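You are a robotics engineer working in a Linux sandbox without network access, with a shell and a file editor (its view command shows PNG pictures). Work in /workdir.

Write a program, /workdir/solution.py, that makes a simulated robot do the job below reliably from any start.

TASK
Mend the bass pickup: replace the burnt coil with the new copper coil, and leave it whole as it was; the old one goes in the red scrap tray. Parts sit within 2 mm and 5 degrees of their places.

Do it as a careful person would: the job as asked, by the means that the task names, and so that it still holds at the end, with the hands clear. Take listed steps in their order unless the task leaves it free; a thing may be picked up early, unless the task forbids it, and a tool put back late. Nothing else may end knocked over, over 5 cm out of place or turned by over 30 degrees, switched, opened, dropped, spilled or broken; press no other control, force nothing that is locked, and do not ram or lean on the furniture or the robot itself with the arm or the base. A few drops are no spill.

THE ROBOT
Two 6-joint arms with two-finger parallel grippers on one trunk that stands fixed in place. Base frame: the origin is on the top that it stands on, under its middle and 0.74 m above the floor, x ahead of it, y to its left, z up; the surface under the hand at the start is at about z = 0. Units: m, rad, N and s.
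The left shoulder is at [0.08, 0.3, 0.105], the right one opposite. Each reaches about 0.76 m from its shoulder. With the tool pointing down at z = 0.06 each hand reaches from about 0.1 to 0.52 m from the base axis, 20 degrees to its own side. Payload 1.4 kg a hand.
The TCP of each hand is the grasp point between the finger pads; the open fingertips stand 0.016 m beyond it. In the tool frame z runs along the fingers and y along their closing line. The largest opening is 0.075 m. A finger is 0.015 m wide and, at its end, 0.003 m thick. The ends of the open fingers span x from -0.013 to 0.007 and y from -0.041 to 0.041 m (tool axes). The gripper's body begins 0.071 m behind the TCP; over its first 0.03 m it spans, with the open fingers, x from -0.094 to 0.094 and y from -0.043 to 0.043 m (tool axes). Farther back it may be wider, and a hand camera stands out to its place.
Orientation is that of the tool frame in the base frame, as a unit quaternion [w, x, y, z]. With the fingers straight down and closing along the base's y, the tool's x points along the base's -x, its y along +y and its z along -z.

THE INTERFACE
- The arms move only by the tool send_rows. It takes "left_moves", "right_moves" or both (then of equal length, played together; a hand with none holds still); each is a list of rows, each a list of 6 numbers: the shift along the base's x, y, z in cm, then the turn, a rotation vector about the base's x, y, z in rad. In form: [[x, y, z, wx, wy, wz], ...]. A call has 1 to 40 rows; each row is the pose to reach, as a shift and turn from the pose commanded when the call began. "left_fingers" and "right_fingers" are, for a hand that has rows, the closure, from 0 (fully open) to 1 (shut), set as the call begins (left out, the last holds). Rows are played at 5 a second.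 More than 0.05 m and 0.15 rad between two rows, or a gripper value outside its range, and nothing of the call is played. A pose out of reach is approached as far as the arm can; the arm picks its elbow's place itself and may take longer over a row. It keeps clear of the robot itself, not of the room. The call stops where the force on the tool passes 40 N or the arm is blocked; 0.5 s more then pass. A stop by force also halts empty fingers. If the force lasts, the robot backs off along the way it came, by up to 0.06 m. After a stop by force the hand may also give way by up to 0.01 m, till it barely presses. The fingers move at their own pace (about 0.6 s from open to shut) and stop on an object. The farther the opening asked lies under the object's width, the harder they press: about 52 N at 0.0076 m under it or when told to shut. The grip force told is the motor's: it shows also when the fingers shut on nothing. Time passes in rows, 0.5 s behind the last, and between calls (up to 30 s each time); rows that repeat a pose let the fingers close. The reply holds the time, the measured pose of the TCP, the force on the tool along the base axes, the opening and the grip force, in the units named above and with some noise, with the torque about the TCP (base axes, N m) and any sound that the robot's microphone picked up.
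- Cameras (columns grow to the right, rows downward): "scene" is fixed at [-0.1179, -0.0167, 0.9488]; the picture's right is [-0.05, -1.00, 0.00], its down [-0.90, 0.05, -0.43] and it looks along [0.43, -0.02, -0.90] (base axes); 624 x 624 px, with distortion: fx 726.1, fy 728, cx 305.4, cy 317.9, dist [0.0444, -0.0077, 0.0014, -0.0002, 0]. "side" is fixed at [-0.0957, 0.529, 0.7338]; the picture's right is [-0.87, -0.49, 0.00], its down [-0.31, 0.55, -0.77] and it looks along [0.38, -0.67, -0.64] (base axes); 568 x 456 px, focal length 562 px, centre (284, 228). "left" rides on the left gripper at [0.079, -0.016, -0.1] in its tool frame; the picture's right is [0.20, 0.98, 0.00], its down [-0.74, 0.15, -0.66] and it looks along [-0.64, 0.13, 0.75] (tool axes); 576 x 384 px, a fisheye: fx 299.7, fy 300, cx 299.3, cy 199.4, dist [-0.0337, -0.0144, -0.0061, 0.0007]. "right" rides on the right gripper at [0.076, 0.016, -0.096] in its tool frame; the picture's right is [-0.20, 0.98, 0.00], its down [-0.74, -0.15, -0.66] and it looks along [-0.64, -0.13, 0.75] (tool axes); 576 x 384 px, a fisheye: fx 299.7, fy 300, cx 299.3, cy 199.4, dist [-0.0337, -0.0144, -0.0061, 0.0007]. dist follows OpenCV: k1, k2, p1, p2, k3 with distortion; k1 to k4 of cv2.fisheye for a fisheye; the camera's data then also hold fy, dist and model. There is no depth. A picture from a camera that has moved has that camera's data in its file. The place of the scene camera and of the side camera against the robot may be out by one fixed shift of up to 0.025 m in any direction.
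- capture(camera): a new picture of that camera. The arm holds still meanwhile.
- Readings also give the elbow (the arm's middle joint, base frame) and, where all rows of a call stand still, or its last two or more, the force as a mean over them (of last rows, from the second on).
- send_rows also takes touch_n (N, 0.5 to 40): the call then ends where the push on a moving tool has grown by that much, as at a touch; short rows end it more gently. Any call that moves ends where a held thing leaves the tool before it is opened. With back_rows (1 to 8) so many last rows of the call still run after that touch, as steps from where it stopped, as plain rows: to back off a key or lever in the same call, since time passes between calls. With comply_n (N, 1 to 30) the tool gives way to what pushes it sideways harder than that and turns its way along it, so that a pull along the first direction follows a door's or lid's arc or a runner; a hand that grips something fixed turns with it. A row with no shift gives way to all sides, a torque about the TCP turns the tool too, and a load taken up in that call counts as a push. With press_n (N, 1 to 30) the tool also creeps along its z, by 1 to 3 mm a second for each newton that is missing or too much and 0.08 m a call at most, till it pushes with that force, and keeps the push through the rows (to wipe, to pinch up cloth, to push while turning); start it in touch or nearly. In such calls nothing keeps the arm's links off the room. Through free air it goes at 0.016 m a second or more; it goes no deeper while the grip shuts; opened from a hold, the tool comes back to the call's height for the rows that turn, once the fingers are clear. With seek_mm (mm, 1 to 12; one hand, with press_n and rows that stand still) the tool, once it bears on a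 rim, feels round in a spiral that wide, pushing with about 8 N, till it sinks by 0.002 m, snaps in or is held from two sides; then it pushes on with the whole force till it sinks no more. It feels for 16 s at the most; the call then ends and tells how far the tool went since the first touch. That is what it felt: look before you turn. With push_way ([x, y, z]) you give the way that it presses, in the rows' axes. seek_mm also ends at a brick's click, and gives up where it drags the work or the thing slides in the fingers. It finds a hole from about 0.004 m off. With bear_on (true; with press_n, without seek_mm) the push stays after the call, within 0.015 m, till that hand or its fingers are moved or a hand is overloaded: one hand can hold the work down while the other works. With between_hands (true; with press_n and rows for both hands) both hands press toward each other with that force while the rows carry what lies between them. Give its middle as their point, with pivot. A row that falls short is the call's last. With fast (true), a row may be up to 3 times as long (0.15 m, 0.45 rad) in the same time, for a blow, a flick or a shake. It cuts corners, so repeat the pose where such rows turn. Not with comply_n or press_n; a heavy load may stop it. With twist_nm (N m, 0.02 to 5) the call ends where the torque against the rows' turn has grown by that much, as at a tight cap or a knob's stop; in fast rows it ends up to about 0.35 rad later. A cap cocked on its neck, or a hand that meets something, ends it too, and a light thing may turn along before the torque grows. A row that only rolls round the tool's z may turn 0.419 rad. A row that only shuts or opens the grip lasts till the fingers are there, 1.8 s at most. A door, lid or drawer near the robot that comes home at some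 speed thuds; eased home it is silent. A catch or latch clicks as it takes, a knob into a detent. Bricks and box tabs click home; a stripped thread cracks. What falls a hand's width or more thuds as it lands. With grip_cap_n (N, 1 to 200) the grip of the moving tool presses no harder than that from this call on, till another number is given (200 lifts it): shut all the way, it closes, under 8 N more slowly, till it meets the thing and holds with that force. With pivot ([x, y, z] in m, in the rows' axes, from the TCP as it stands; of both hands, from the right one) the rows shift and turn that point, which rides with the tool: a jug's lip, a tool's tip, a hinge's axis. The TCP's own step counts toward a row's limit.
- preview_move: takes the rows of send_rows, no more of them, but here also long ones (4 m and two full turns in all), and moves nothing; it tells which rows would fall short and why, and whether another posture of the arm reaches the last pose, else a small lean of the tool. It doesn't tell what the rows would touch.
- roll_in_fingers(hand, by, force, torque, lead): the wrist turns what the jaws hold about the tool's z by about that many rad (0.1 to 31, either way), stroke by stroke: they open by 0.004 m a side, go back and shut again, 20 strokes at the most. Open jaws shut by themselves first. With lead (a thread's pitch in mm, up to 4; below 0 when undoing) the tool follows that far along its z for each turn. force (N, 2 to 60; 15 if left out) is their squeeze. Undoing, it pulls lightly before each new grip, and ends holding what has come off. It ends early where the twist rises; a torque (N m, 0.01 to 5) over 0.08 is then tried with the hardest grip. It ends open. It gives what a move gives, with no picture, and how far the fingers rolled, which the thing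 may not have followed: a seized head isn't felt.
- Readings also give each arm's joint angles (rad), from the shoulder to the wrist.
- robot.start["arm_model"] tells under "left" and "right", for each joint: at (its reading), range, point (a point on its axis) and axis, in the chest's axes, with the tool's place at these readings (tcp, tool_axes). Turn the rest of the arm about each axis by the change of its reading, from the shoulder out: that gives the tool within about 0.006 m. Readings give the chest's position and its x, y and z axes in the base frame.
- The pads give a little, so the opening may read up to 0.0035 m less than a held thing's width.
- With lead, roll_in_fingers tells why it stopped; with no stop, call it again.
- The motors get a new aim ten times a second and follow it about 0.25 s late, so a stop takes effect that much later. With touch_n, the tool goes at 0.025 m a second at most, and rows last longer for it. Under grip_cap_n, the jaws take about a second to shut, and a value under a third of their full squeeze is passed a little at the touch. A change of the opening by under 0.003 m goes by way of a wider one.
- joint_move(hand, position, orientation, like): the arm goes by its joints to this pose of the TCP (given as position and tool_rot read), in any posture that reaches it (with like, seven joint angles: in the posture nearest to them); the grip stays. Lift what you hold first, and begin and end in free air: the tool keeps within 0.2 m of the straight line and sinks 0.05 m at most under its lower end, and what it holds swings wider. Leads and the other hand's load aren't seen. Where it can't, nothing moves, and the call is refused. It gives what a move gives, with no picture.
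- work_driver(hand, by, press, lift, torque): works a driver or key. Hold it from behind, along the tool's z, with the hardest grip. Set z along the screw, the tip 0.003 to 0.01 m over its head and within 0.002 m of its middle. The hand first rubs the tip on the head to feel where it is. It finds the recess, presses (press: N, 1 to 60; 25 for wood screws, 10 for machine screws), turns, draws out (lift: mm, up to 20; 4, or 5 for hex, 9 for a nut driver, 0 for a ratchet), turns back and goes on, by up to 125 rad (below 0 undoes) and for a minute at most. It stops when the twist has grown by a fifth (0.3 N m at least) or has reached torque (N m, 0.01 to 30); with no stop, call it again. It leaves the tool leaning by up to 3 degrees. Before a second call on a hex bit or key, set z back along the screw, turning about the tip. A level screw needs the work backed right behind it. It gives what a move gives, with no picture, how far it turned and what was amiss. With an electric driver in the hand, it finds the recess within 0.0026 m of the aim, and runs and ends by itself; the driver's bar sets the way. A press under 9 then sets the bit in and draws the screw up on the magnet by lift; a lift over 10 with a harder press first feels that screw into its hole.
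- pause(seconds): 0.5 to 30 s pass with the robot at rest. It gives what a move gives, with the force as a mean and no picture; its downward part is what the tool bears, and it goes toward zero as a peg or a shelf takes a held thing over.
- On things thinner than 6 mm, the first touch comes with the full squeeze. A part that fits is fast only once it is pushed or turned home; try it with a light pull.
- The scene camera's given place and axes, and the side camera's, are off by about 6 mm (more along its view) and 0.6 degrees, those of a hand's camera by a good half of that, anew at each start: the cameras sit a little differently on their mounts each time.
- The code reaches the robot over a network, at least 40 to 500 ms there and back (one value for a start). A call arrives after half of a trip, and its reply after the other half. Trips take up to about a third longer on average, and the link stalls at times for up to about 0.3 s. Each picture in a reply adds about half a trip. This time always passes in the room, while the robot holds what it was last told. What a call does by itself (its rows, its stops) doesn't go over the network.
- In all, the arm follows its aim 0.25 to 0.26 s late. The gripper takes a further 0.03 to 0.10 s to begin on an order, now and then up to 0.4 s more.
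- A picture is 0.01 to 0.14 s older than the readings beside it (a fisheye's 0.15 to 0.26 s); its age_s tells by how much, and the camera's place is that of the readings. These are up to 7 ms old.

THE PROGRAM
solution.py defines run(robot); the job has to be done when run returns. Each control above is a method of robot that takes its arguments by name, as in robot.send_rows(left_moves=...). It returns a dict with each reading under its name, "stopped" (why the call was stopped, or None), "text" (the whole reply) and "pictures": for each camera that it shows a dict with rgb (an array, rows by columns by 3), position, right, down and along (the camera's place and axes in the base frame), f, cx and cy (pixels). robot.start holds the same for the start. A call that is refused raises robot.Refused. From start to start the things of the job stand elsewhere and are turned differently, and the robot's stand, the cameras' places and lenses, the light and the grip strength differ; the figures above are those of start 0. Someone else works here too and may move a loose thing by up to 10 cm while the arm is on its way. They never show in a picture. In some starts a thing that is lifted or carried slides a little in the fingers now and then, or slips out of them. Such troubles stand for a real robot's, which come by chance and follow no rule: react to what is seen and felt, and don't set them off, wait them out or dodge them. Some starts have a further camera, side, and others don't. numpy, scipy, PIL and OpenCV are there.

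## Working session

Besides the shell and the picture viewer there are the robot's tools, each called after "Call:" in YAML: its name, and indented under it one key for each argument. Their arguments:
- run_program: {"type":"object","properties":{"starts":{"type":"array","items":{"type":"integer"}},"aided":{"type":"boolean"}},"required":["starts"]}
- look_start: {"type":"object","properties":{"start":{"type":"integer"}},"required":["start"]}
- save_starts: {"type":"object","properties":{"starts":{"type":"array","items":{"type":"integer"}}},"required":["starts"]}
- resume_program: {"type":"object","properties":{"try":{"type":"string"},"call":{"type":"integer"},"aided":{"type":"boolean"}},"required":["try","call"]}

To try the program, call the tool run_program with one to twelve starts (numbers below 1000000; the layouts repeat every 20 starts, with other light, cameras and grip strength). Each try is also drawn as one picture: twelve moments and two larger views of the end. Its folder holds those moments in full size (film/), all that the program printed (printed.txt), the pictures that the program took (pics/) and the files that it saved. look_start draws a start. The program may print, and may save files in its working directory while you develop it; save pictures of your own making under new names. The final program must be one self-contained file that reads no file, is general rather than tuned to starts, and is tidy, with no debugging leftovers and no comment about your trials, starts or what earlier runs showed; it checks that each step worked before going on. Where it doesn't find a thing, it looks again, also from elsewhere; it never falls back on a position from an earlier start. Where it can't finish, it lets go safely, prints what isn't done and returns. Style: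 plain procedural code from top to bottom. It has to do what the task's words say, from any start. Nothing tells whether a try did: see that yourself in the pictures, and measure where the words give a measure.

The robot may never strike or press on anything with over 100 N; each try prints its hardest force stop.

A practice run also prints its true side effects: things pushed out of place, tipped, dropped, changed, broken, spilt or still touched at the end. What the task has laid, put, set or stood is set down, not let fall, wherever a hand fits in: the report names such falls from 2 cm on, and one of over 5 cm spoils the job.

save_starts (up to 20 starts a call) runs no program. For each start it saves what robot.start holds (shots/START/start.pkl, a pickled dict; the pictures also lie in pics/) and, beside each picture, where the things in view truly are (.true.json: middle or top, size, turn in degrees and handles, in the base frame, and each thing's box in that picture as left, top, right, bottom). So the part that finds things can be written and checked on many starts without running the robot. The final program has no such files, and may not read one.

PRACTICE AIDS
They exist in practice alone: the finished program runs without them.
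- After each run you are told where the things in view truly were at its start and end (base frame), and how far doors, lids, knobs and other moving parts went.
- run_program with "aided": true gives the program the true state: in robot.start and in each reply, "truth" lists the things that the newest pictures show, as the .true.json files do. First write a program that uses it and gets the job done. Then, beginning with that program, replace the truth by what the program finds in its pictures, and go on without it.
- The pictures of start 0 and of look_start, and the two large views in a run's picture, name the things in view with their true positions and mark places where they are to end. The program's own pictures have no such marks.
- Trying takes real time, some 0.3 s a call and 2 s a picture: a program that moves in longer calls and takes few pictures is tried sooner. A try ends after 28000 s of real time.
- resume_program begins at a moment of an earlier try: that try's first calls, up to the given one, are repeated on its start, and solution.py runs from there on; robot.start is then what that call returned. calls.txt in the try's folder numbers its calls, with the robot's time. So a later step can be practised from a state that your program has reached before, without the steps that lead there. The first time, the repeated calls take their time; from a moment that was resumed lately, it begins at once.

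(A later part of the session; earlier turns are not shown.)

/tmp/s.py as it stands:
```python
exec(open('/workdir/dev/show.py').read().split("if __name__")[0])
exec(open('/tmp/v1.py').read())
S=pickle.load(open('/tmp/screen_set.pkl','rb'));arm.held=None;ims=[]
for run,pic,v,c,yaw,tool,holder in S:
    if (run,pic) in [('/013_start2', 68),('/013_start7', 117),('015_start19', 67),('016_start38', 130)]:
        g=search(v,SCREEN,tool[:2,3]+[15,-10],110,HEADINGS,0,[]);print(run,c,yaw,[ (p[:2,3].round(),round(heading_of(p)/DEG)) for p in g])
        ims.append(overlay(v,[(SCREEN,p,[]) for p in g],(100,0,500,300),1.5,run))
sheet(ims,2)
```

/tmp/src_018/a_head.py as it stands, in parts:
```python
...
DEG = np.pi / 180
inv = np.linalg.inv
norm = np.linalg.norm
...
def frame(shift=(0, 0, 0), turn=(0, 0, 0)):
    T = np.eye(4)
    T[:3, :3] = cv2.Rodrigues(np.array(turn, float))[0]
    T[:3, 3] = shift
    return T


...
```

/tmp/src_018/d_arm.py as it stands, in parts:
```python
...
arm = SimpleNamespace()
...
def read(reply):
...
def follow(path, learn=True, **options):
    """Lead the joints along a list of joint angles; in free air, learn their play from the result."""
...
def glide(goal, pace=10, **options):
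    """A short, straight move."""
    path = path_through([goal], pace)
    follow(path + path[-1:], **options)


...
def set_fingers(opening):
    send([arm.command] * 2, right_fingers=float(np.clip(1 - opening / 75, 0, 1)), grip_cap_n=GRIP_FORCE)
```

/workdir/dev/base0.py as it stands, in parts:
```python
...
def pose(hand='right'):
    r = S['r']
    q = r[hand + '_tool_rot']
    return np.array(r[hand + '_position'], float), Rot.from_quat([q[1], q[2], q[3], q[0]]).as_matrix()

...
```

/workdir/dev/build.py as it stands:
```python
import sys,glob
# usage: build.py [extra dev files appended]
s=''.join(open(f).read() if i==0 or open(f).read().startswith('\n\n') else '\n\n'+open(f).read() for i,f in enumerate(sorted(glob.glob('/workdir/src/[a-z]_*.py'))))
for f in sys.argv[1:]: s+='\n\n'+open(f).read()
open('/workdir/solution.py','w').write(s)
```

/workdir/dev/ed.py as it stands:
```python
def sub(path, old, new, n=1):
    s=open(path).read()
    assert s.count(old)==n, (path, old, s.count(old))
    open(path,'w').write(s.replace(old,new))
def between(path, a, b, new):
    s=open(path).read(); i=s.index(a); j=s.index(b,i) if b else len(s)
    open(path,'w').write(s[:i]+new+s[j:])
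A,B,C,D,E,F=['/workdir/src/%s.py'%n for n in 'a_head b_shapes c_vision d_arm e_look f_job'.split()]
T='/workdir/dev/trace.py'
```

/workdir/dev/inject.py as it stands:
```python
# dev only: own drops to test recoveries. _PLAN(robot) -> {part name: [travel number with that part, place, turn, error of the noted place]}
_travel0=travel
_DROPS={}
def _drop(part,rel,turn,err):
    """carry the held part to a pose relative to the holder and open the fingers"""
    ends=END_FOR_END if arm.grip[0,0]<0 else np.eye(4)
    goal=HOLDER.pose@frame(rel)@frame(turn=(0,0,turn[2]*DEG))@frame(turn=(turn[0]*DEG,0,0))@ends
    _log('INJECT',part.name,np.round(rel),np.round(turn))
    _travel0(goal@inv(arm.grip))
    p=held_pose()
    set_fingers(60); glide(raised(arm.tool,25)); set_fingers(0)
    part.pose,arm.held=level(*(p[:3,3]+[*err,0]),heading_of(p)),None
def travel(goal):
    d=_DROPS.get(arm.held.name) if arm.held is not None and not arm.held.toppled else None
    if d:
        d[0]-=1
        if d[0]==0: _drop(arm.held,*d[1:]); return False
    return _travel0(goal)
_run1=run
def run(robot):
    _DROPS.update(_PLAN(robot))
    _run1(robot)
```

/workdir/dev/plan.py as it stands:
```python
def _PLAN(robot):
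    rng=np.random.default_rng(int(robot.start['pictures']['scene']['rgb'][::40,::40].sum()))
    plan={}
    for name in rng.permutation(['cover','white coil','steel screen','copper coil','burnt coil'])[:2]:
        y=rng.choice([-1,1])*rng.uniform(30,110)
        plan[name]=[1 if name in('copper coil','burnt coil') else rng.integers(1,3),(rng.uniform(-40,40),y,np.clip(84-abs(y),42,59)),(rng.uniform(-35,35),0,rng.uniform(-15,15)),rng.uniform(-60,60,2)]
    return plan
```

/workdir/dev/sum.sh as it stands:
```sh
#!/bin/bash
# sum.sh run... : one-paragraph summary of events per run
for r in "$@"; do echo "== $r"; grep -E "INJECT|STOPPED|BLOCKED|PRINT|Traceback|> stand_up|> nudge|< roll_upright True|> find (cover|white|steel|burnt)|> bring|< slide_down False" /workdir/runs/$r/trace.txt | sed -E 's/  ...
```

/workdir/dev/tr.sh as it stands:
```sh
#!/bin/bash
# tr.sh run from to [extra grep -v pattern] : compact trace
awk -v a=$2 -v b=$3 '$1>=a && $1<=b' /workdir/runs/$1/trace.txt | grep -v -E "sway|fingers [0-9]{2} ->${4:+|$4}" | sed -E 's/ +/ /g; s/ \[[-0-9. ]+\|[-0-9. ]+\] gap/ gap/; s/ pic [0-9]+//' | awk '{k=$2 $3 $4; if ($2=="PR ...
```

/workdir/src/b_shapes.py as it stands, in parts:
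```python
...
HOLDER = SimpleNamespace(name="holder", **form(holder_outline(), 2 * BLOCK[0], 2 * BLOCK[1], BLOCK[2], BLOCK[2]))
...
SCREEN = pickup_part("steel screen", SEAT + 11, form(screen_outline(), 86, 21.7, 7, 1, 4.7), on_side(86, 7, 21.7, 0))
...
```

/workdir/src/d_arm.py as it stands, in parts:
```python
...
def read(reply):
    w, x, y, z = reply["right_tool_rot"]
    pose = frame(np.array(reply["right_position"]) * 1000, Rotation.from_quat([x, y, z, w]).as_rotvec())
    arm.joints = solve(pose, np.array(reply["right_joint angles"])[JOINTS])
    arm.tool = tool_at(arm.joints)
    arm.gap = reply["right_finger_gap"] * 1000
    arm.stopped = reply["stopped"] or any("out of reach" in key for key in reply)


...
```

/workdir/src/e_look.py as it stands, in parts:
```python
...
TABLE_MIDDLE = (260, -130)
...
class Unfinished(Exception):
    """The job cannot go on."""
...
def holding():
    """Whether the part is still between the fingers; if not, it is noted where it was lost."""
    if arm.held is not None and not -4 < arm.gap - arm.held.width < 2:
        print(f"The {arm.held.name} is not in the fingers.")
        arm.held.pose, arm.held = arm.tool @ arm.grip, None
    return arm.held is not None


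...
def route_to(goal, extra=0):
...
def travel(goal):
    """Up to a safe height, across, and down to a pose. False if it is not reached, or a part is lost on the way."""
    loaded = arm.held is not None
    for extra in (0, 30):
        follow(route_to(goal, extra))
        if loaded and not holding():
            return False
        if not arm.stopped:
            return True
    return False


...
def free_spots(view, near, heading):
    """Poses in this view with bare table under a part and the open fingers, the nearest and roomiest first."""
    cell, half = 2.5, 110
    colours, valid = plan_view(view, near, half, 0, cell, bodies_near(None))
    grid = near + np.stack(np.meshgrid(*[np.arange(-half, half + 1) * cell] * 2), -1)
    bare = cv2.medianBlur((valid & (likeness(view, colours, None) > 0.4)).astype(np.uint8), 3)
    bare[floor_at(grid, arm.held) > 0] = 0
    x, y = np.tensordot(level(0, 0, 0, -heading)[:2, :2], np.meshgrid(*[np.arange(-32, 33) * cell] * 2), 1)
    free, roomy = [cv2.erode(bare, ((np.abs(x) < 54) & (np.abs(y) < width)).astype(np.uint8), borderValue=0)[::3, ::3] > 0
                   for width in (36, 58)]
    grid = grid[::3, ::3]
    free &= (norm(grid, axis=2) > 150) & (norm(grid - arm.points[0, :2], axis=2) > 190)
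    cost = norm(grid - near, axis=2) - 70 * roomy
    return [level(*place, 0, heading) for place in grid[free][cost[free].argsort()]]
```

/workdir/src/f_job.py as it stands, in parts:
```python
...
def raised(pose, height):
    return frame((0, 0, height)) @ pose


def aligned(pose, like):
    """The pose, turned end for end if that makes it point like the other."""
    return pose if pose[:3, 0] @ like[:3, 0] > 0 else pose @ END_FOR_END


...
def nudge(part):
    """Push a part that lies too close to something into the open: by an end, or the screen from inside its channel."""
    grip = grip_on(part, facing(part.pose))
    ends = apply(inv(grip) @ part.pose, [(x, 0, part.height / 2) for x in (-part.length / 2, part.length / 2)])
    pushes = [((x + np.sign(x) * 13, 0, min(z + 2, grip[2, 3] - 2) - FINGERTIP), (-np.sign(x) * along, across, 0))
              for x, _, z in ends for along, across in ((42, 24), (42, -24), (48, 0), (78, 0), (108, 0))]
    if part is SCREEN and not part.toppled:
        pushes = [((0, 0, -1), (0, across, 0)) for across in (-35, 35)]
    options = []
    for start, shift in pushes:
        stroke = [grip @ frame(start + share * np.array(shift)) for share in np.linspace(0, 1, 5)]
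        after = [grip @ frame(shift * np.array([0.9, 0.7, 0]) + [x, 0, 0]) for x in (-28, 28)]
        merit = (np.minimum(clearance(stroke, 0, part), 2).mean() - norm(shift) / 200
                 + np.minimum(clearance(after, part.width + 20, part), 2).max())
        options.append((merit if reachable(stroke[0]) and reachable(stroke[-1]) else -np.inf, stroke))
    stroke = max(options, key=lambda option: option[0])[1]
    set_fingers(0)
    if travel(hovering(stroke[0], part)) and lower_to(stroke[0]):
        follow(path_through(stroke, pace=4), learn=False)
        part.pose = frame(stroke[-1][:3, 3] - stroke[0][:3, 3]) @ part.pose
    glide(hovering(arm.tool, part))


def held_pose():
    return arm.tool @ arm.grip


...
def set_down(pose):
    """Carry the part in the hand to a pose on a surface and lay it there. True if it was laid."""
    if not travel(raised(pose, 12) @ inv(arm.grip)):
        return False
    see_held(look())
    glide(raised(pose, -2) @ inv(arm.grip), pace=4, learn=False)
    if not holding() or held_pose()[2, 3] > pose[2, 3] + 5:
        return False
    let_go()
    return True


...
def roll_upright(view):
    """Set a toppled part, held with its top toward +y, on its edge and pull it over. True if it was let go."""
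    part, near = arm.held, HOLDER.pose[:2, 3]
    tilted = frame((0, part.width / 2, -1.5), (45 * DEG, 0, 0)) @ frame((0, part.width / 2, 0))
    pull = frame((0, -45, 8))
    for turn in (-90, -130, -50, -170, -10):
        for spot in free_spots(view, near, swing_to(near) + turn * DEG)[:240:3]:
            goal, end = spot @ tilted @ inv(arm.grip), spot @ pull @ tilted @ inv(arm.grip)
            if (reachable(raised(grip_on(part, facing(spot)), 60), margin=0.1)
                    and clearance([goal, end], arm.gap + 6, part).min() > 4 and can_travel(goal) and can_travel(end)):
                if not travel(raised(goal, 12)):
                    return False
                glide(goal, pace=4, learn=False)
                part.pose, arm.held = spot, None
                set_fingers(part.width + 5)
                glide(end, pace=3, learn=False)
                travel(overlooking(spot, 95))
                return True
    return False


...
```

```bash
cd /workdir && for r in $(ls runs | grep -E '^01[3-9]'); do f=runs/$r/trace.txt; [ -f $f ] || continue; grep -n "not in the fingers" $f | cut -d: -f1 | while read n; do echo "== $r"; sed -n "$((n-3)),$((n+40))p" $f | grep -E "move|STOPPED|PRINT|see (white|steel|cover|copper|burnt)|> " | sed -E 's/ +/ /g; s/\[[-0-9. ]+\|[-0-9. ]+\]//g' | grep -v None | head -7 | cut -c1-130; done; done | head -130
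```

```text
== 013_start6
 46 > set_down (409.0 -172.2 0.0 h-90.1 t0.0)
 47 STOPPED stopped in row 12 (right hand): the held thing left the tool; the commanded pose is now the measured one
 47 PRINT The white coil is not in the fingers.
 47 move (409.2 -173.6 35.5 h-90.2 t0.4)  gap 0.0 t 98
 48 fingers 38 -> 38.1
 48 > locate white coil
 50 move (408.5 -196.3 95.0 h-90.0 t0.0)  gap 38.1 t 103
== 014_start15
 60 move (223.2 -125.2 44.5 h-79.7 t0.0)  gap 38.0 t 122
 62 fingers 0 -> 0.0
 62 PRINT The white coil is not in the fingers.
 63 fingers 38 -> 38.0
 63 > locate white coil
 65 move (234.2 -148.5 95.0 h-79.7 t0.0)  gap 38.0 t 134
 66 see white coil pic 66 (209.4 -123.4 1.0 h93.0 t0.2) 32/31/99 24/26/79 19/22/63 true [212, -119, 9] -86.0 90
== 014_start15
130 move (217.8 -95.8 41.8 h-91.4 t0.0)  gap 33.1 t 301
132 fingers 0 -> 0.0
132 PRINT The white coil is not in the fingers.
133 fingers 33 -> 33.1
133 > locate white coil
134 see white coil pic 134 (218.2 -90.5 5.5 h88.7 t11.4) 48/47/98 true [225, -84, 9] -91.0 90
135 move (216.7 -121.7 95.0 h-91.4 t0.0)  gap 33.1 t 312
== 014_start18
115 fingers 0 -> 21.6
115 PRINT The cover is not in the fingers.
116 fingers 48 -> 47.2
116 > locate cover
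118 move (398.5 36.1 95.0 h136.7 t0.0)  gap 47.5 t 281
119 see cover pic 119 (434.2 49.6 -1.5 h136.3 t0.5) 47/100 34/89 28/91 true [443, 50, 13] -43.0 90
119 see cover* pic 119 (433.5 49.5 0.1 h136.2 t0.1) 96/100 68/93 69/89 true [443, 50, 13] -43.0 90
== 015_start15
178 move (366.5 -127.9 29.4 h168.6 t0.0)  gap 30.8 t 393
180 fingers 0 -> 20.1
180 PRINT The burnt coil is not in the fingers.
181 fingers 31 -> 31.2
181 > locate burnt coil
182 see burnt coil pic 182 (366.1 -128.4 -0.2 h165.5 t0.3) 40/38/100 true [370, -124, 12] 167.0 168
183 move (342.1 -123.0 95.0 h168.6 t0.0)  gap 31.2 t 403
== 015_start15
190 move (363.5 -130.6 30.0 h165.8 t0.0)  gap 31.2 t 420
192 fingers 0 -> 19.8
192 PRINT The burnt coil is not in the fingers.
193 fingers 31 -> 30.8
193 > locate burnt coil
194 see burnt coil pic 194 (363.7 -131.0 0.0 h-16.8 t0.3) 38/40/100 true [368, -128, 12] 165.0 169
195 move (339.3 -124.5 95.0 h165.8 t0.0)  gap 30.8 t 430
== 016_start21
216 STOPPED stopped in row 3 (right hand): the force on the tool passed its limit at 47 N (the readings are from after the stop); 
217 fingers 0 -> 0.0
217 PRINT The steel screen is not in the fingers.
218 fingers 42 -> 41.9
218 > locate steel screen
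219 see steel screen pic 219 (306.7 -210.3 -2.7 h78.1 t0.4) 81/100 true [318, -204, 4] -101.0 0
219 see steel screen* pic 219 (305.8 -211.2 -2.4 h78.1 t0.3) 35/100 true [318, -204, 4] -101.0 0
== 016_start21
231 STOPPED stopped in row 3 (right hand): the force on the tool passed its limit at 47 N (the readings are from after the stop); 
232 fingers 0 -> 0.6
232 PRINT The steel screen is not in the fingers.
233 fingers 42 -> 41.3
233 > locate steel screen
234 see steel screen pic 234 (307.1 -210.2 -2.7 h78.1 t0.2) 75/100 true [318, -204, 4] -101.0 0
234 see steel screen* pic 234 (308.1 -211.4 -2.9 h78.3 t0.2) 46/100 true [318, -204, 4] -101.0 0
== 016_start21
246 STOPPED stopped in row 3 (right hand): the force on the tool passed its limit at 47 N (the readings are from after the stop); 
247 fingers 0 -> 0.0
247 PRINT The steel screen is not in the fingers.
248 fingers 42 -> 41.6
248 > locate steel screen
249 see steel screen pic 249 (306.8 -211.3 -2.3 h78.2 t0.3) 74/100 true [318, -204, 4] -101.0 0
249 see steel screen* pic 249 (308.6 -211.3 -3.3 h80.0 t0.1) 40/100 true [318, -204, 4] -101.0 0
== 016_start21
261 STOPPED stopped in row 3 (right hand): the force on the tool passed its limit at 46 N (the readings are from after the stop); 
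262 fingers 0 -> 0.0
262 PRINT The steel screen is not in the fingers.
263 fingers 42 -> 41.9
263 > locate steel screen
264 see steel screen pic 264 (307.2 -211.4 -2.5 h78.2 t0.5) 79/100 true [318, -204, 4] -101.0 0
264 see steel screen* pic 264 (308.8 -211.5 -3.3 h80.0 t0.1) 37/100 true [318, -204, 4] -101.0 0
== 016_start21
276 STOPPED stopped in row 3 (right hand): the force on the tool passed its limit at 47 N (the readings are from after the stop); 
277 fingers 0 -> 0.0
277 PRINT The steel screen is not in the fingers.
278 fingers 42 -> 41.9
278 > locate steel screen
279 see steel screen pic 279 (307.3 -211.5 -2.9 h78.4 t0.7) 74/100 true [318, -204, 4] -101.0 0
279 see steel screen* pic 279 (308.8 -211.7 -3.3 h80.2 t0.3) 36/100 true [318, -204, 4] -101.0 0
== 016_start21
291 STOPPED stopped in row 2 (right hand): the force on the tool passed its limit at 46 N (the readings are from after the stop); 
292 fingers 0 -> 0.0
292 PRINT The steel screen is not in the fingers.
293 fingers 42 -> 41.3
293 > locate steel screen
294 see steel screen pic 294 (307.5 -211.1 -3.0 h78.4 t0.8) 73/100 true [318, -204, 4] -101.0 0
294 see steel screen* pic 294 (308.7 -211.2 -3.3 h78.6 t0.5) 44/100 true [318, -204, 4] -101.0 0
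== 016_start21
306 STOPPED stopped in row 3 (right hand): the force on the tool passed its limit at 48 N (the readings are from after the stop); 
307 fingers 0 -> 0.0
307 PRINT The steel screen is not in the fingers.
308 fingers 42 -> 41.9
308 > locate steel screen
309 see steel screen pic 309 (307.0 -211.2 -2.6 h78.2 t0.6) 74/100 true [318, -204, 4] -101.0 0
309 see steel screen* pic 309 (308.4 -211.3 -3.1 h78.4 t0.3) 47/100 true [318, -204, 4] -101.0 0
== 016_start21
322 fingers 0 -> 0.0
322 PRINT The steel screen is not in the fingers.
323 fingers 42 -> 41.6
323 > locate steel screen
325 move (302.4 -233.7 95.0 h-101.3 t0.0)  gap 41.9 t 695
326 see steel screen pic 326 (325.3 -214.6 -2.5 h88.3 t0.2) 86/100 54/100 37/100 true [336, -206, 4] -91.0 0
326 see steel screen* pic 326 (367.2 -285.3 0.0 h153.2 t0.0) 49/100 36/100 31/100 true [336, -206, 4] -91.0 0
== 016_start21
339 STOPPED stopped in row 5 (right hand): the force on the tool passed its limit at 44 N (the readings are from after the stop); 
340 fingers 0 -> 0.0
340 PRINT The steel screen is not in the fingers.
341 fingers 42 -> 41.3
341 > locate steel screen
342 see steel screen pic 342 (324.5 -211.5 -3.2 h88.3 t0.3) 73/100 true [336, -206, 4] -91.0 0
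342 see steel screen* pic 342 (327.9 -211.3 -3.9 h88.2 t0.3) 73/100 true [336, -206, 4] -91.0 0
== 016_start27
167 fingers 0 -> 0.0
167 PRINT The copper coil is not in the fingers.
168 fingers 41 -> 41.4
168 > locate copper coil
170 move (196.9 -154.2 95.0 h-81.6 t0.0)  gap 41.6 t 335
171 see copper coil pic 171 (205.2 -130.4 0.4 h-83.8 t0.1) 62/74/100 41/43/81 42/42/78 true [205, -125, 6] -83.0 0
171 see copper coil* pic 171 (201.8 -135.5 0.2 h96.3 t0.1) 52/95 48/89 36/84 true [205, -125, 6] -83.0 0
== 016_start34
 77 > park view
```

```bash
cd /workdir && for r in $(ls runs | grep -E '^01[3-9]'); do f=runs/$r/trace.txt; [ -f $f ] || continue; grep -n "held thing left" $f | cut -d: -f1 | while read n; do echo "== $r: $(head -$n $f | grep -E '> bring' | tail -1 | sed -E 's/ +/ /g')  | $(head -$n $f | grep -E '> (take|set_down|line_up|slide_down|fit|park)' | tail -1| sed -E 's/ +/ /g')"; sed -n "$((n)),$((n+40))p" $f | grep -E "move|see (white|steel|cover|copper|burnt)" | sed -E 's/ +/ /g' | grep -v None | awk '/move/&&!m{print; m=1} /see/&&s<1{print; s++}' | cut -c1-130; done; done | head -70
```

```text
== 013_start6:  38 > bring white coil park is_parked  |  46 > set_down (409.0 -172.2 0.0 h-90.1 t0.0)
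 47 move (409.2 -173.6 35.5 h-90.2 t0.4) [-0.94 -0.42 16.20 | -0.2 0.2 0.1] gap 0.0 t 98
 56 see white coil pic 56 (379.9 -164.4 16.8 h70.1 t0.2) 42/40/98 28/23/100 27/27/100 true [393, -170, 9] -110.0 90
== 016_start34:  69 > bring steel screen park is_parked  |  77 > set_down (156.1 -8.8 0.0 h-89.8 t0.0)
 78 move (156.2 -8.7 30.6 h-90.3 t0.3) [-0.18 0.92 26.17 | -0.2 0.5 0.5] gap 0.1 t 146
 82 see steel screen pic 82 (197.5 -53.1 2.2 h88.7 t0.5) 85/100 45/100 11/100 true [192, -52, 4] -91.0 0
== 016_start34:  99 > bring copper coil fit is_fitted  | 111 > fit view
112 move (273.3 -118.0 74.3 h-90.1 t1.8) [-54.27 -17.86 5.07 | -0.2 0.6 -7.6] gap 0.0 t 210
116 see copper coil pic 116 (234.1 -5.7 0.6 h-108.3 t0.3) 45/72/100 30/26/64 20/23/67 true [230, -4, 6] -109.0 0
== 016_start34: 139 > bring steel screen fit is_fitted  | 169 > take steel screen
179 move (211.2 -130.5 56.0 h-102.3 t0.0) [-1.30 1.47 0.45 | 0.1 0.2 0.2] gap 0.6 t 333
183 see steel screen pic 183 (209.6 -125.7 -0.1 h74.0 t0.1) 77/100 27/100 13/100 true [205, -124, 4] -106.0 0
== 018_start23: 147 > bring white coil fit is_fitted  | 147 > take white coil
158 move (403.5 -195.8 63.7 h-90.7 t0.0) [-0.58 -0.62 -2.73 | -0.6 -0.2 0.1] gap 0.0 t 338
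162 see white coil pic 162 (420.3 -201.0 0.6 h-91.0 t0.2) 32/34/100 29/27/89 22/23/100 true [416, -198, 9] -90.0 90
== 018_start48: 137 > bring white coil fit is_fitted  | 149 > fit view
150 move (310.0 -219.7 82.1 h-90.7 t0.2) [0.54 0.33 -1.49 | -0.4 -0.0 0.1] gap 0.0 t 302
154 see white coil* pic 154 (423.3 -239.4 1.3 h78.4 t0.5) 70/93 57/77 44/64 true [435, -220, 9] -101.0 90
== 018_start51: 165 > bring steel screen fit is_fitted  | 165 > take steel screen
177 move (180.3 29.2 58.1 h-90.2 t0.0) [-0.47 0.82 0.18 | 0.0 0.1 0.1] gap 0.0 t 332
179 see steel screen pic 179 (180.2 29.1 40.0 h-89.4 t2.7) 34/96 true [179, 30, 4] -89.0 0
== 019_start36:  36 > bring white coil park is_parked  |  36 > take white coil
 43 move (309.7 -164.0 81.6 h-90.2 t0.0) [0.95 -0.55 0.13 | 0.1 0.0 -0.2] gap 0.0 t 93
 45 see white coil pic 45 (309.6 -163.7 37.2 h-90.6 t0.5) 95/81/100 rel[-0.09 0.52 37.09 | 0.1 -0.5 -0.5] true [319, -165, 44] -90
== 019_start36:  60 > bring steel screen park is_parked  |  60 > take steel screen
 67 move (308.9 -162.3 77.6 h-90.1 t0.0) [0.61 0.08 2.58 | 0.1 -0.1 -0.2] gap 0.0 t 127
 69 see steel screen pic 69 (309.4 -164.5 36.5 h-90.0 t0.5) 32/96 rel[0.18 0.16 36.54 | 0.1 -0.5 0.3] true [321, -165, 53] -90.0 3
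== 019_start36: 305 > bring steel screen fit is_fitted  | 372 > set_down (176.9 -41.1 0.0 h-90.1 t0.0)
376 move (309.8 -53.6 85.0 h-90.2 t0.0) [-11.24 -94.18 -31.88 | -0.2 -1.1 -0.3] gap 7.3 t 787
380 see steel screen pic 380 (203.1 -39.8 4.5 h88.4 t1.0) 64/100 44/86 42/88 true [212, -44, 4] -91.0 180
== 019_start41: 177 > bring steel screen fit is_fitted  | 355 > set_down (135.4 76.3 0.0 h89.1 t0.0)
356 move (135.2 72.7 29.4 h-91.1 t2.3) [165.48 115.02 51.91 | 1.0 -0.1 0.1] gap 7.9 t 782
360 see steel screen* pic 360 (250.4 -98.4 -0.4 h69.1 t0.2) 64/99 58/72 54/73 true [261, -114, 51] -109.0 153
```

```bash
cd /workdir && cp -r src /tmp/src_019 && python3 - <<'E'
exec(open('dev/ed.py').read())
# 2: keep the target's ends in line with the part as it is seen
sub(F,'''    glide(raised(pose, -2) @ inv(arm.grip), pace=4, learn=False)
''','''    glide(raised(aligned(pose, held_pose()), -2) @ inv(arm.grip), pace=4, learn=False)
''')
# 1: parking away from the other arm, and a way out
sub(D,'''    arm.stopped = reply["stopped"] or any("out of reach" in key for key in reply)
''','''    arm.fell_short = any("out of reach" in key for key in reply)
    arm.stopped = reply["stopped"] or arm.fell_short
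''')
sub(E,'''    for extra in (0, 30):
        follow(route_to(goal, extra))
        if loaded and not holding():
            return False
        if not arm.stopped:
            return True
    return False
''','''    for extra in (0, 30, 0):
        follow(route_to(goal, extra))
        if loaded and not holding():
            return False
        if not arm.stopped:
            return True
        inward = TABLE_MIDDLE - arm.tool[:2, 3]
        if arm.fell_short and norm(goal[:2, 3] - arm.tool[:2, 3]) > 30:
            glide(frame((*(40 * inward / norm(inward)), 0)) @ arm.tool, learn=False)
    return False
''')
sub(E,'''    free &= (norm(grid, axis=2) > 150) & (norm(grid - arm.points[0, :2], axis=2) > 190)
''','''    for robot_part, distance in (((0, 0), 150), (arm.points[0, :2], 190), (arm.points[0, :2] * [1, -1], 290)):
        free &= norm(grid - robot_part, axis=2) > distance
''')
E
grep -n "out of reach" -r runs/01[3-9]*/trace.txt | sed -E 's/.*runs\/([^/]*)\/.*row [0-9]+: ([^;]*);.*/\1 \2/' | sort | uniq -c | cut -c1-150 | head -30
```

```text
      1 014_start14 joint 4 at its end (1 is at the shoulder)
     62 014_start14 joint 6 at its end (1 is at the shoulder)
      2 014_start14 the arm would meet the robot's body
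      2 014_start18 joint 4 at its end (1 is at the shoulder)
      1 014_start18 the arm can't take that pose from this posture
      2 015_start14 the arm would meet the robot's body
      1 016_start34 the arm would meet the robot's body
      1 017_start21 the arm would meet the robot's body
      1 017_start43 the arm would meet the robot's body
     34 019_start32 the arm would meet the other arm
      1 runs/014_start18/trace.txt:222:122 PRINT Stopped: the cover is out of reach. Not done: lift off the cover, lift off the white coil, lift off t
```

```bash
cd /workdir && python3 - <<'E'
exec(open('dev/ed.py').read())
sub(F,'''    """Set a toppled part, held with its top toward +y, on its edge and pull it over. True if it was let go."""
    part, near = arm.held, HOLDER.pose[:2, 3]
    tilted = frame((0, part.width / 2, -1.5), (45 * DEG, 0, 0)) @ frame((0, part.width / 2, 0))
    pull = frame((0, -45, 8))
''','''    """Set a toppled part, held with its top toward +y, on its edge and pull it over. True if it was let go.

    The screen is only tipped a little and not pulled, so that it can fall on its plate but not on its rims.
    """
    part, near = arm.held, HOLDER.pose[:2, 3]
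    tilt, spare, pull = (17, 20, frame((0, 0, 25))) if part is SCREEN else (45, 5, frame((0, -45, 8)))
    tilted = frame((0, part.width / 2, -1.5), (tilt * DEG, 0, 0)) @ frame((0, part.width / 2, 0))
''')
sub(F,'''                set_fingers(part.width + 5)
''','''                set_fingers(part.width + spare)
''')
sub(F,'''for along, across in ((42, 24), (42, -24), (48, 0), (78, 0), (108, 0))]
''','''for along, across in ((42, 24), (42, -24), (48, 0), (78, 0), (108, 0))
              if abs(across) < 2 * part.width]
''')
open('dev/plan_screen.py','w').write('''
def _PLAN(robot):
    rng=np.random.default_rng(int(robot.start['pictures']['scene']['rgb'][::40,::40].sum()))
    y=rng.choice([-1,1])*rng.uniform(60,110)
    return {'steel screen':[1,(rng.uniform(-40,40),y,42),(rng.choice([-1,1])*rng.uniform(28,40),0,rng.uniform(-15,15)),rng.uniform(-40,40,2)]}
_bring0=bring
def bring(part,*a):
    _bring0(part,*a)
    if part is SCREEN: raise Unfinished('test over')
''')
E
python3 dev/build.py dev/trace.py dev/inject.py dev/plan_screen.py && python3 -c "import solution" && grep -h INJECT runs/019_start{36,41}/trace.txt
```

```text
238   INJECT copper coil [-25.  33.  51.] [28.  0. -5.]
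 74   INJECT burnt coil [-13. 106.  42.] [ 26.   0. -12.]
190   INJECT steel screen [ -1. -59.  42.] [ 19.   0. -10.]
```

Call:
run_program:
  starts: [32,36,41,45,46,47]
  aided: true

```text
start 32: the program ran to its end; ended at 167 s after 75 calls; force stops 0; side effects: none; picture: runs/020_start32/film.png
truly, at the start (base frame, m): copper coil middle [0.188, -0.081, 0.006], turned -163.0 degrees; white taped coil middle [0.319, -0.115, 0.044], turned -90.0 degrees; blue pickup cover middle [0.319, -0.115, 0.039], turned -90.0 degrees; scrap top [0.334, -0.275, 0.004], turned 0.0 degrees; valve shield middle [0.429, 0.219, 0.03], turned -90.0 degrees; valve shield middle [0.429, 0.163, 0.03], turned -90.0 degrees; valve shield middle [0.429, 0.275, 0.03], turned -90.0 degrees; red scrap tray middle [0.334, -0.275, 0.013], turned 0.0 degrees; red fuse cap middle [0.369, 0.163, 0.01], turned -90.0 degrees; green pilot jewel middle [0.369, 0.275, 0.009], turned -90.0 degrees; pointer knob middle [0.309, 0.219, 0.008], turned -145.0 degrees; valve shield middle [0.489, 0.275, 0.03], turned -90.0 degrees; pointer knob middle [0.309, 0.163, 0.008], turned -60.0 degrees; pointer knob middle [0.309, 0.275, 0.008], turned -100.0 degrees; red patch plug middle [0.36, -0.422, 0.007], turned -90.0 degrees; pointer knob middle [0.249, 0.219, 0.008], turned -125.0 degrees
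truly, at the end (base frame, m): copper coil middle [0.188, -0.081, 0.006], turned -163.0 degrees; steel screen middle [0.241, -0.132, 0.004], turned -90.0 degrees; white taped coil middle [0.187, 0.006, 0.007], turned -91.0 degrees; blue pickup cover middle [0.428, -0.119, 0.014], turned -89.0 degrees; burnt coil middle [0.319, -0.115, 0.031], turned -90.0 degrees; scrap top [0.334, -0.275, 0.004], turned 0.0 degrees; valve shield middle [0.429, 0.219, 0.03], turned -90.0 degrees; valve shield middle [0.429, 0.163, 0.03], turned -90.0 degrees; valve shield middle [0.429, 0.275, 0.03], turned -90.0 degrees; red fuse cap middle [0.369, 0.163, 0.01], turned -90.0 degrees; green pilot jewel middle [0.369, 0.275, 0.009], turned -90.0 degrees; pointer knob middle [0.309, 0.219, 0.008], turned -145.0 degrees; valve shield middle [0.489, 0.275, 0.03], turned -90.0 degrees; pointer knob middle [0.309, 0.163, 0.008], turned -60.0 degrees; pointer knob middle [0.309, 0.275, 0.008], turned -100.0 degrees; red scrap tray middle [0.334, -0.275, 0.013], turned 0.0 degrees
Stopped: test over. Not done: lift off the steel screen, lay the burnt coil in the scrap tray, fit the copper coil, fit the steel screen, fit the white coil, fit the cover, see that the burnt coil is still in the tray.

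start 36: the program ran to its end; ended at 142 s after 70 calls; force stops 0; side effects: none; picture: runs/020_start36/film.png
truly, at the start (base frame, m): copper coil middle [0.148, -0.08, 0.006], turned -112.0 degrees; white taped coil middle [0.319, -0.165, 0.044], turned -90.0 degrees; blue pickup cover middle [0.319, -0.165, 0.039], turned -90.0 degrees; scrap top [0.334, -0.325, 0.004], turned 0.0 degrees; valve shield middle [0.429, 0.225, 0.03], turned -90.0 degrees; red scrap tray middle [0.334, -0.325, 0.013], turned 0.0 degrees; green pilot jewel middle [0.369, 0.225, 0.009], turned -90.0 degrees; valve shield middle [0.489, 0.225, 0.03], turned -90.0 degrees; valve shield middle [0.429, 0.169, 0.03], turned -90.0 degrees; pointer knob middle [0.309, 0.225, 0.008], turned -100.0 degrees; amplifier chassis middle [0.334, 0.45, 0.063], turned -90.0 degrees; pointer knob middle [0.309, 0.169, 0.008], turned -145.0 degrees; pointer knob middle [0.249, 0.225, 0.008], turned -70.0 degrees; valve shield middle [0.429, 0.113, 0.03], turned -90.0 degrees; red patch plug middle [0.36, -0.472, 0.007], turned -90.0 degrees; red fuse cap middle [0.369, 0.113, 0.01], turned -90.0 degrees
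truly, at the end (base frame, m): copper coil middle [0.148, -0.08, 0.006], turned -112.0 degrees; steel screen middle [0.393, -0.138, 0.004], turned -94.0 degrees; white taped coil middle [0.427, -0.162, 0.007], turned -90.0 degrees; blue pickup cover middle [0.216, -0.167, 0.014], turned -90.0 degrees; burnt coil middle [0.319, -0.165, 0.031], turned -90.0 degrees; scrap top [0.334, -0.325, 0.004], turned 0.0 degrees; valve shield middle [0.429, 0.225, 0.03], turned -90.0 degrees; red scrap tray middle [0.334, -0.325, 0.013], turned 0.0 degrees; green pilot jewel middle [0.369, 0.225, 0.009], turned -90.0 degrees; valve shield middle [0.489, 0.225, 0.03], turned -90.0 degrees; valve shield middle [0.429, 0.169, 0.03], turned -90.0 degrees; pointer knob middle [0.309, 0.225, 0.008], turned -100.0 degrees; amplifier chassis middle [0.334, 0.45, 0.063], turned -90.0 degrees; pointer knob middle [0.309, 0.169, 0.008], turned -145.0 degrees; pointer knob middle [0.249, 0.225, 0.008], turned -70.0 degrees; valve shield middle [0.429, 0.113, 0.03], turned -90.0 degrees
Stopped: test over. Not done: lift off the steel screen, lay the burnt coil in the scrap tray, fit the copper coil, fit the steel screen, fit the white coil, fit the cover, see that the burnt coil is still in the tray.

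start 41: the program ran to its end; ended at 142 s after 69 calls; force stops 0; side effects: none; picture: runs/020_start41/film.png
truly, at the start (base frame, m): copper coil middle [0.157, -0.118, 0.006], turned 14.0 degrees; white taped coil middle [0.269, -0.115, 0.044], turned -90.0 degrees; blue pickup cover middle [0.269, -0.115, 0.039], turned -90.0 degrees; scrap top [0.339, 0.042, 0.004], turned -1.0 degrees; valve shield middle [0.379, 0.275, 0.03], turned -90.0 degrees; valve shield middle [0.439, 0.275, 0.03], turned -90.0 degrees; valve shield middle [0.379, 0.219, 0.03], turned -90.0 degrees; green pilot jewel middle [0.319, 0.275, 0.009], turned -90.0 degrees; valve shield middle [0.379, 0.163, 0.03], turned -90.0 degrees; pointer knob middle [0.259, 0.275, 0.008], turned -100.0 degrees; red fuse cap middle [0.319, 0.163, 0.01], turned -90.0 degrees; pointer knob middle [0.259, 0.219, 0.008], turned -145.0 degrees; red patch plug middle [0.31, -0.422, 0.007], turned -90.0 degrees; pointer knob middle [0.259, 0.163, 0.008], turned -60.0 degrees; pointer knob middle [0.199, 0.275, 0.008], turned -70.0 degrees; red patch plug middle [0.31, -0.464, 0.007], turned -90.0 degrees
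truly, at the end (base frame, m): copper coil middle [0.157, -0.118, 0.006], turned 14.0 degrees; steel screen middle [0.214, -0.139, 0.004], turned -92.0 degrees; white taped coil middle [0.172, -0.039, 0.007], turned -89.0 degrees; blue pickup cover middle [0.378, -0.12, 0.014], turned -90.0 degrees; burnt coil middle [0.269, -0.115, 0.031], turned -90.0 degrees; scrap top [0.339, 0.042, 0.004], turned -1.0 degrees; valve shield middle [0.379, 0.275, 0.03], turned -90.0 degrees; valve shield middle [0.439, 0.275, 0.03], turned -90.0 degrees; valve shield middle [0.379, 0.219, 0.03], turned -90.0 degrees; green pilot jewel middle [0.319, 0.275, 0.009], turned -90.0 degrees; valve shield middle [0.379, 0.163, 0.03], turned -90.0 degrees; pointer knob middle [0.259, 0.275, 0.008], turned -100.0 degrees; red fuse cap middle [0.319, 0.163, 0.01], turned -90.0 degrees; pointer knob middle [0.259, 0.219, 0.008], turned -145.0 degrees; red patch plug middle [0.31, -0.422, 0.007], turned -90.0 degrees; pointer knob middle [0.259, 0.163, 0.008], turned -60.0 degrees
Stopped: test over. Not done: lift off the steel screen, lay the burnt coil in the scrap tray, fit the copper coil, fit the steel screen, fit the white coil, fit the cover, see that the burnt coil is still in the tray.

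start 45: the program ran to its end; ended at 144 s after 71 calls; force stops 0; side effects: none; picture: runs/020_start45/film.png
truly, at the start (base frame, m): copper coil middle [0.152, 0.0, 0.006], turned 39.0 degrees; white taped coil middle [0.269, -0.115, 0.044], turned -90.0 degrees; blue pickup cover middle [0.269, -0.115, 0.039], turned -90.0 degrees; scrap top [0.284, -0.275, 0.004], turned 0.0 degrees; valve shield middle [0.379, 0.275, 0.03], turned -90.0 degrees; valve shield middle [0.439, 0.275, 0.03], turned -90.0 degrees; valve shield middle [0.379, 0.219, 0.03], turned -90.0 degrees; green pilot jewel middle [0.319, 0.275, 0.009], turned -90.0 degrees; valve shield middle [0.379, 0.163, 0.03], turned -90.0 degrees; red scrap tray middle [0.284, -0.275, 0.013], turned 0.0 degrees; pointer knob middle [0.259, 0.275, 0.008], turned -100.0 degrees; red fuse cap middle [0.319, 0.163, 0.01], turned -90.0 degrees; pointer knob middle [0.259, 0.219, 0.008], turned -145.0 degrees; red patch plug middle [0.31, -0.422, 0.007], turned -90.0 degrees; pointer knob middle [0.259, 0.163, 0.008], turned -60.0 degrees; pointer knob middle [0.199, 0.275, 0.008], turned -70.0 degrees
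truly, at the end (base frame, m): copper coil middle [0.152, 0.0, 0.006], turned 39.0 degrees; steel screen middle [0.343, -0.12, 0.004], turned -95.0 degrees; white taped coil middle [0.166, -0.115, 0.007], turned -90.0 degrees; blue pickup cover middle [0.374, -0.127, 0.014], turned -91.0 degrees; burnt coil middle [0.269, -0.115, 0.031], turned -90.0 degrees; scrap top [0.284, -0.275, 0.004], turned 0.0 degrees; valve shield middle [0.379, 0.275, 0.03], turned -90.0 degrees; valve shield middle [0.439, 0.275, 0.03], turned -90.0 degrees; valve shield middle [0.379, 0.219, 0.03], turned -90.0 degrees; green pilot jewel middle [0.319, 0.275, 0.009], turned -90.0 degrees; valve shield middle [0.379, 0.163, 0.03], turned -90.0 degrees; pointer knob middle [0.259, 0.275, 0.008], turned -100.0 degrees; red scrap tray middle [0.284, -0.275, 0.013], turned 0.0 degrees; red fuse cap middle [0.319, 0.163, 0.01], turned -90.0 degrees; pointer knob middle [0.259, 0.219, 0.008], turned -145.0 degrees; red patch plug middle [0.31, -0.422, 0.007], turned -90.0 degrees
Stopped: test over. Not done: lift off the steel screen, lay the burnt coil in the scrap tray, fit the copper coil, fit the steel screen, fit the white coil, fit the cover, see that the burnt coil is still in the tray.

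start 46: the program ran to its end; ended at 150 s after 73 calls; force stops 0; side effects: none; picture: runs/020_start46/film.png
truly, at the start (base frame, m): copper coil middle [0.211, -0.08, 0.006], turned 156.0 degrees; white taped coil middle [0.319, -0.165, 0.044], turned -90.0 degrees; blue pickup cover middle [0.319, -0.165, 0.039], turned -90.0 degrees; scrap top [0.334, -0.325, 0.004], turned 0.0 degrees; valve shield middle [0.429, 0.225, 0.03], turned -90.0 degrees; valve shield middle [0.429, 0.169, 0.03], turned -90.0 degrees; green pilot jewel middle [0.369, 0.225, 0.009], turned -90.0 degrees; red scrap tray middle [0.334, -0.325, 0.013], turned 0.0 degrees; valve shield middle [0.489, 0.225, 0.03], turned -90.0 degrees; pointer knob middle [0.309, 0.225, 0.008], turned -100.0 degrees; valve shield middle [0.429, 0.113, 0.03], turned -90.0 degrees; pointer knob middle [0.309, 0.169, 0.008], turned -145.0 degrees; red fuse cap middle [0.369, 0.113, 0.01], turned -90.0 degrees; pointer knob middle [0.309, 0.113, 0.008], turned -60.0 degrees; pointer knob middle [0.249, 0.225, 0.008], turned -70.0 degrees; pointer knob middle [0.249, 0.169, 0.008], turned -125.0 degrees
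truly, at the end (base frame, m): copper coil middle [0.211, -0.08, 0.006], turned 156.0 degrees; steel screen middle [0.519, -0.096, 0.004], turned -94.0 degrees; white taped coil middle [0.239, -0.165, 0.007], turned -90.0 degrees; blue pickup cover middle [0.428, -0.17, 0.014], turned -90.0 degrees; burnt coil middle [0.319, -0.165, 0.031], turned -90.0 degrees; scrap top [0.334, -0.325, 0.004], turned 0.0 degrees; valve shield middle [0.429, 0.225, 0.03], turned -90.0 degrees; valve shield middle [0.429, 0.169, 0.03], turned -90.0 degrees; green pilot jewel middle [0.369, 0.225, 0.009], turned -90.0 degrees; valve shield middle [0.489, 0.225, 0.03], turned -90.0 degrees; pointer knob middle [0.309, 0.225, 0.008], turned -100.0 degrees; valve shield middle [0.429, 0.113, 0.03], turned -90.0 degrees; red scrap tray middle [0.334, -0.325, 0.013], turned 0.0 degrees; pointer knob middle [0.309, 0.169, 0.008], turned -145.0 degrees; red fuse cap middle [0.369, 0.113, 0.01], turned -90.0 degrees; pointer knob middle [0.309, 0.113, 0.008], turned -60.0 degrees
Stopped: test over. Not done: lift off the steel screen, lay the burnt coil in the scrap tray, fit the copper coil, fit the steel screen, fit the white coil, fit the cover, see that the burnt coil is still in the tray.

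start 47: the program ran to its end; ended at 165 s after 73 calls; force stops 0; side effects: none; picture: runs/020_start47/film.png
truly, at the start (base frame, m): copper coil middle [0.339, 0.024, 0.006], turned 132.0 degrees; white taped coil middle [0.269, -0.115, 0.044], turned -90.0 degrees; blue pickup cover middle [0.269, -0.115, 0.039], turned -90.0 degrees; scrap top [0.284, -0.275, 0.004], turned 0.0 degrees; valve shield middle [0.379, 0.275, 0.03], turned -90.0 degrees; valve shield middle [0.439, 0.275, 0.03], turned -90.0 degrees; valve shield middle [0.379, 0.219, 0.03], turned -90.0 degrees; green pilot jewel middle [0.319, 0.275, 0.009], turned -90.0 degrees; valve shield middle [0.379, 0.163, 0.03], turned -90.0 degrees; red scrap tray middle [0.284, -0.275, 0.013], turned 0.0 degrees; pointer knob middle [0.259, 0.275, 0.008], turned -100.0 degrees; red fuse cap middle [0.319, 0.163, 0.01], turned -90.0 degrees; pointer knob middle [0.259, 0.219, 0.008], turned -145.0 degrees; red patch plug middle [0.31, -0.422, 0.007], turned -90.0 degrees; pickup leaflet middle [0.532, -0.126, 0.133], turned -94.0 degrees; pointer knob middle [0.259, 0.163, 0.008], turned -60.0 degrees
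truly, at the end (base frame, m): copper coil middle [0.339, 0.024, 0.006], turned 132.0 degrees; steel screen middle [0.217, -0.148, 0.004], turned -89.0 degrees; white taped coil middle [0.165, -0.115, 0.007], turned -90.0 degrees; blue pickup cover middle [0.371, -0.127, 0.014], turned -90.0 degrees; burnt coil middle [0.269, -0.115, 0.031], turned -90.0 degrees; scrap top [0.284, -0.275, 0.004], turned 0.0 degrees; valve shield middle [0.379, 0.275, 0.03], turned -90.0 degrees; valve shield middle [0.439, 0.275, 0.03], turned -90.0 degrees; valve shield middle [0.379, 0.219, 0.03], turned -90.0 degrees; green pilot jewel middle [0.319, 0.275, 0.009], turned -90.0 degrees; valve shield middle [0.379, 0.163, 0.03], turned -90.0 degrees; pointer knob middle [0.259, 0.275, 0.008], turned -100.0 degrees; red fuse cap middle [0.319, 0.163, 0.01], turned -90.0 degrees; red scrap tray middle [0.284, -0.275, 0.013], turned 0.0 degrees; pointer knob middle [0.259, 0.219, 0.008], turned -145.0 degrees; pickup leaflet middle [0.532, -0.126, 0.133], turned -94.0 degrees
Stopped: test over. Not done: lift off the steel screen, lay the burnt coil in the scrap tray, fit the copper coil, fit the steel screen, fit the white coil, fit the cover, see that the burnt coil is still in the tray.
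```

```bash
cd /workdir && dev/sum.sh $(ls runs | grep ^020); for s in 32 36 41 45 46 47; do grep "see steel" runs/020_start$s/trace.txt | tail -1 | cut -c1-140; done; n=$(grep INJECT runs/020_start46/trace.txt | awk '{print $1}'); W=170 dev/tr.sh 020_start46 $n 100
```

```text
== 020_start32
23 cover park | 39 white park | 57 screen park | 65 INJECT screen [ 20. -71. 42.] | 73 PRINT Stopped: test over. Not done: l | 
== 020_start36
21 cover park | 36 white park | 52 screen park | 60 INJECT screen [-28. 105. 42.] | 68 PRINT Stopped: test over. Not done: l | 
== 020_start41
21 cover park | 36 white park | 51 screen park | 59 INJECT screen [ 26. -60. 42.] | 67 PRINT Stopped: test over. Not done: l | 
== 020_start45
21 cover park | 38 white park | 53 screen park | 61 INJECT screen [ 6. 79. 42.] | 69 PRINT Stopped: test over. Not done: l | 
== 020_start46
23 cover park | 39 white park | 55 screen park | 63 INJECT screen [-30. 106. 42.] | 71 PRINT Stopped: test over. Not done: l | 
== 020_start47
23 cover park | 38 white park | 53 screen park | 61 INJECT screen [ 29. -72. 42.] | 71 PRINT Stopped: test over. Not done: l | 
 73   see steel screen* pic 73 None 26/92 27/87 31/65  true [241, -132, 4] -90.0 0
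 68   see steel screen* pic 68 (512.4 -254.1 1.3 h89.7 t0.5) 77/100 75/100 39/43  true [393, -138, 4] -94.0 180
 67   see steel screen* pic 67 None 58/48 56/49 28/75  true [214, -139, 4] -92.0 0
 69   see steel screen* pic 69 (439.8 -173.1 0.0 h88.3 t0.0) 53/94 39/64 33/73  true [343, -120, 4] -95.0 0
 71   see steel screen* pic 71 (589.2 -96.0 -0.2 h64.5 t0.0) 61/100 59/50 58/50  true [519, -96, 4] -94.0 0
 71   see steel screen* pic 71 (87.7 -299.3 -0.4 h89.2 t0.1) 54/80 64/65 49/82  true [217, -148, 4] -89.0 0
 63 see steel screen (332.0 -165.5 57.6 h-90.1 t0.3) rel[-2.59 -0.28 57.71 | -0.1 0.3 0.1] grip[-1.30 -0.00 -17.60 | 0.2 0.3 -0.0] true [320, -164, 61] -90.0 0
 63 > park view
 63 INJECT steel screen [-30. 106. 42.] [-39. 0. -11.]
 64 move (448.7 -142.4 55.9 h-101.4 t39.0) gap 20.8 t 126
 66 move (517.1 -104.5 45.2 h-97.2 t22.1) gap 59.7 t 128
 67 fingers 0 -> 0.0
 68 > locate steel screen
 69 see steel screen None 41/33 true [519, -96, 4] -94.0 0
 69 see steel screen* (555.7 -57.8 -0.2 h-96.0 t0.1) 40/100 true [519, -96, 4] -94.0 0
 70 move (556.0 -83.0 95.0 h-95.9 t0.0) gap 41.3 t 140
 71 see steel screen None 35/56 true [519, -96, 4] -94.0 0
 71 see steel screen* None 29/100 true [519, -96, 4] -94.0 0
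 71 see steel screen (533.2 -94.6 0.7 h85.6 t0.2) 76/100 46/90 28/100 true [519, -96, 4] -94.0 0
 71 see steel screen* (589.2 -96.0 -0.2 h64.5 t0.0) 61/100 59/50 58/50 true [519, -96, 4] -94.0 0
 71 PRINT Stopped: test over. Not done: lift off the steel screen, lay the burnt coil in the scrap tray, fit the copper coil, fit the steel screen, fit the white coil, fi
 71 > withdraw (398.6 -294.0 142.0 h179.5 t1.1)
 73 move (398.6 -294.0 142.0 h179.5 t1.1) gap 75.0 t 150
 73 offsets [ 0. 1.95 -5.15 -43.93 16.27 6.5 ] play [ 7.41 23.81 19.28 15.8 10.45 13. ] mount [ 79.02 17.59 -97.95]
```

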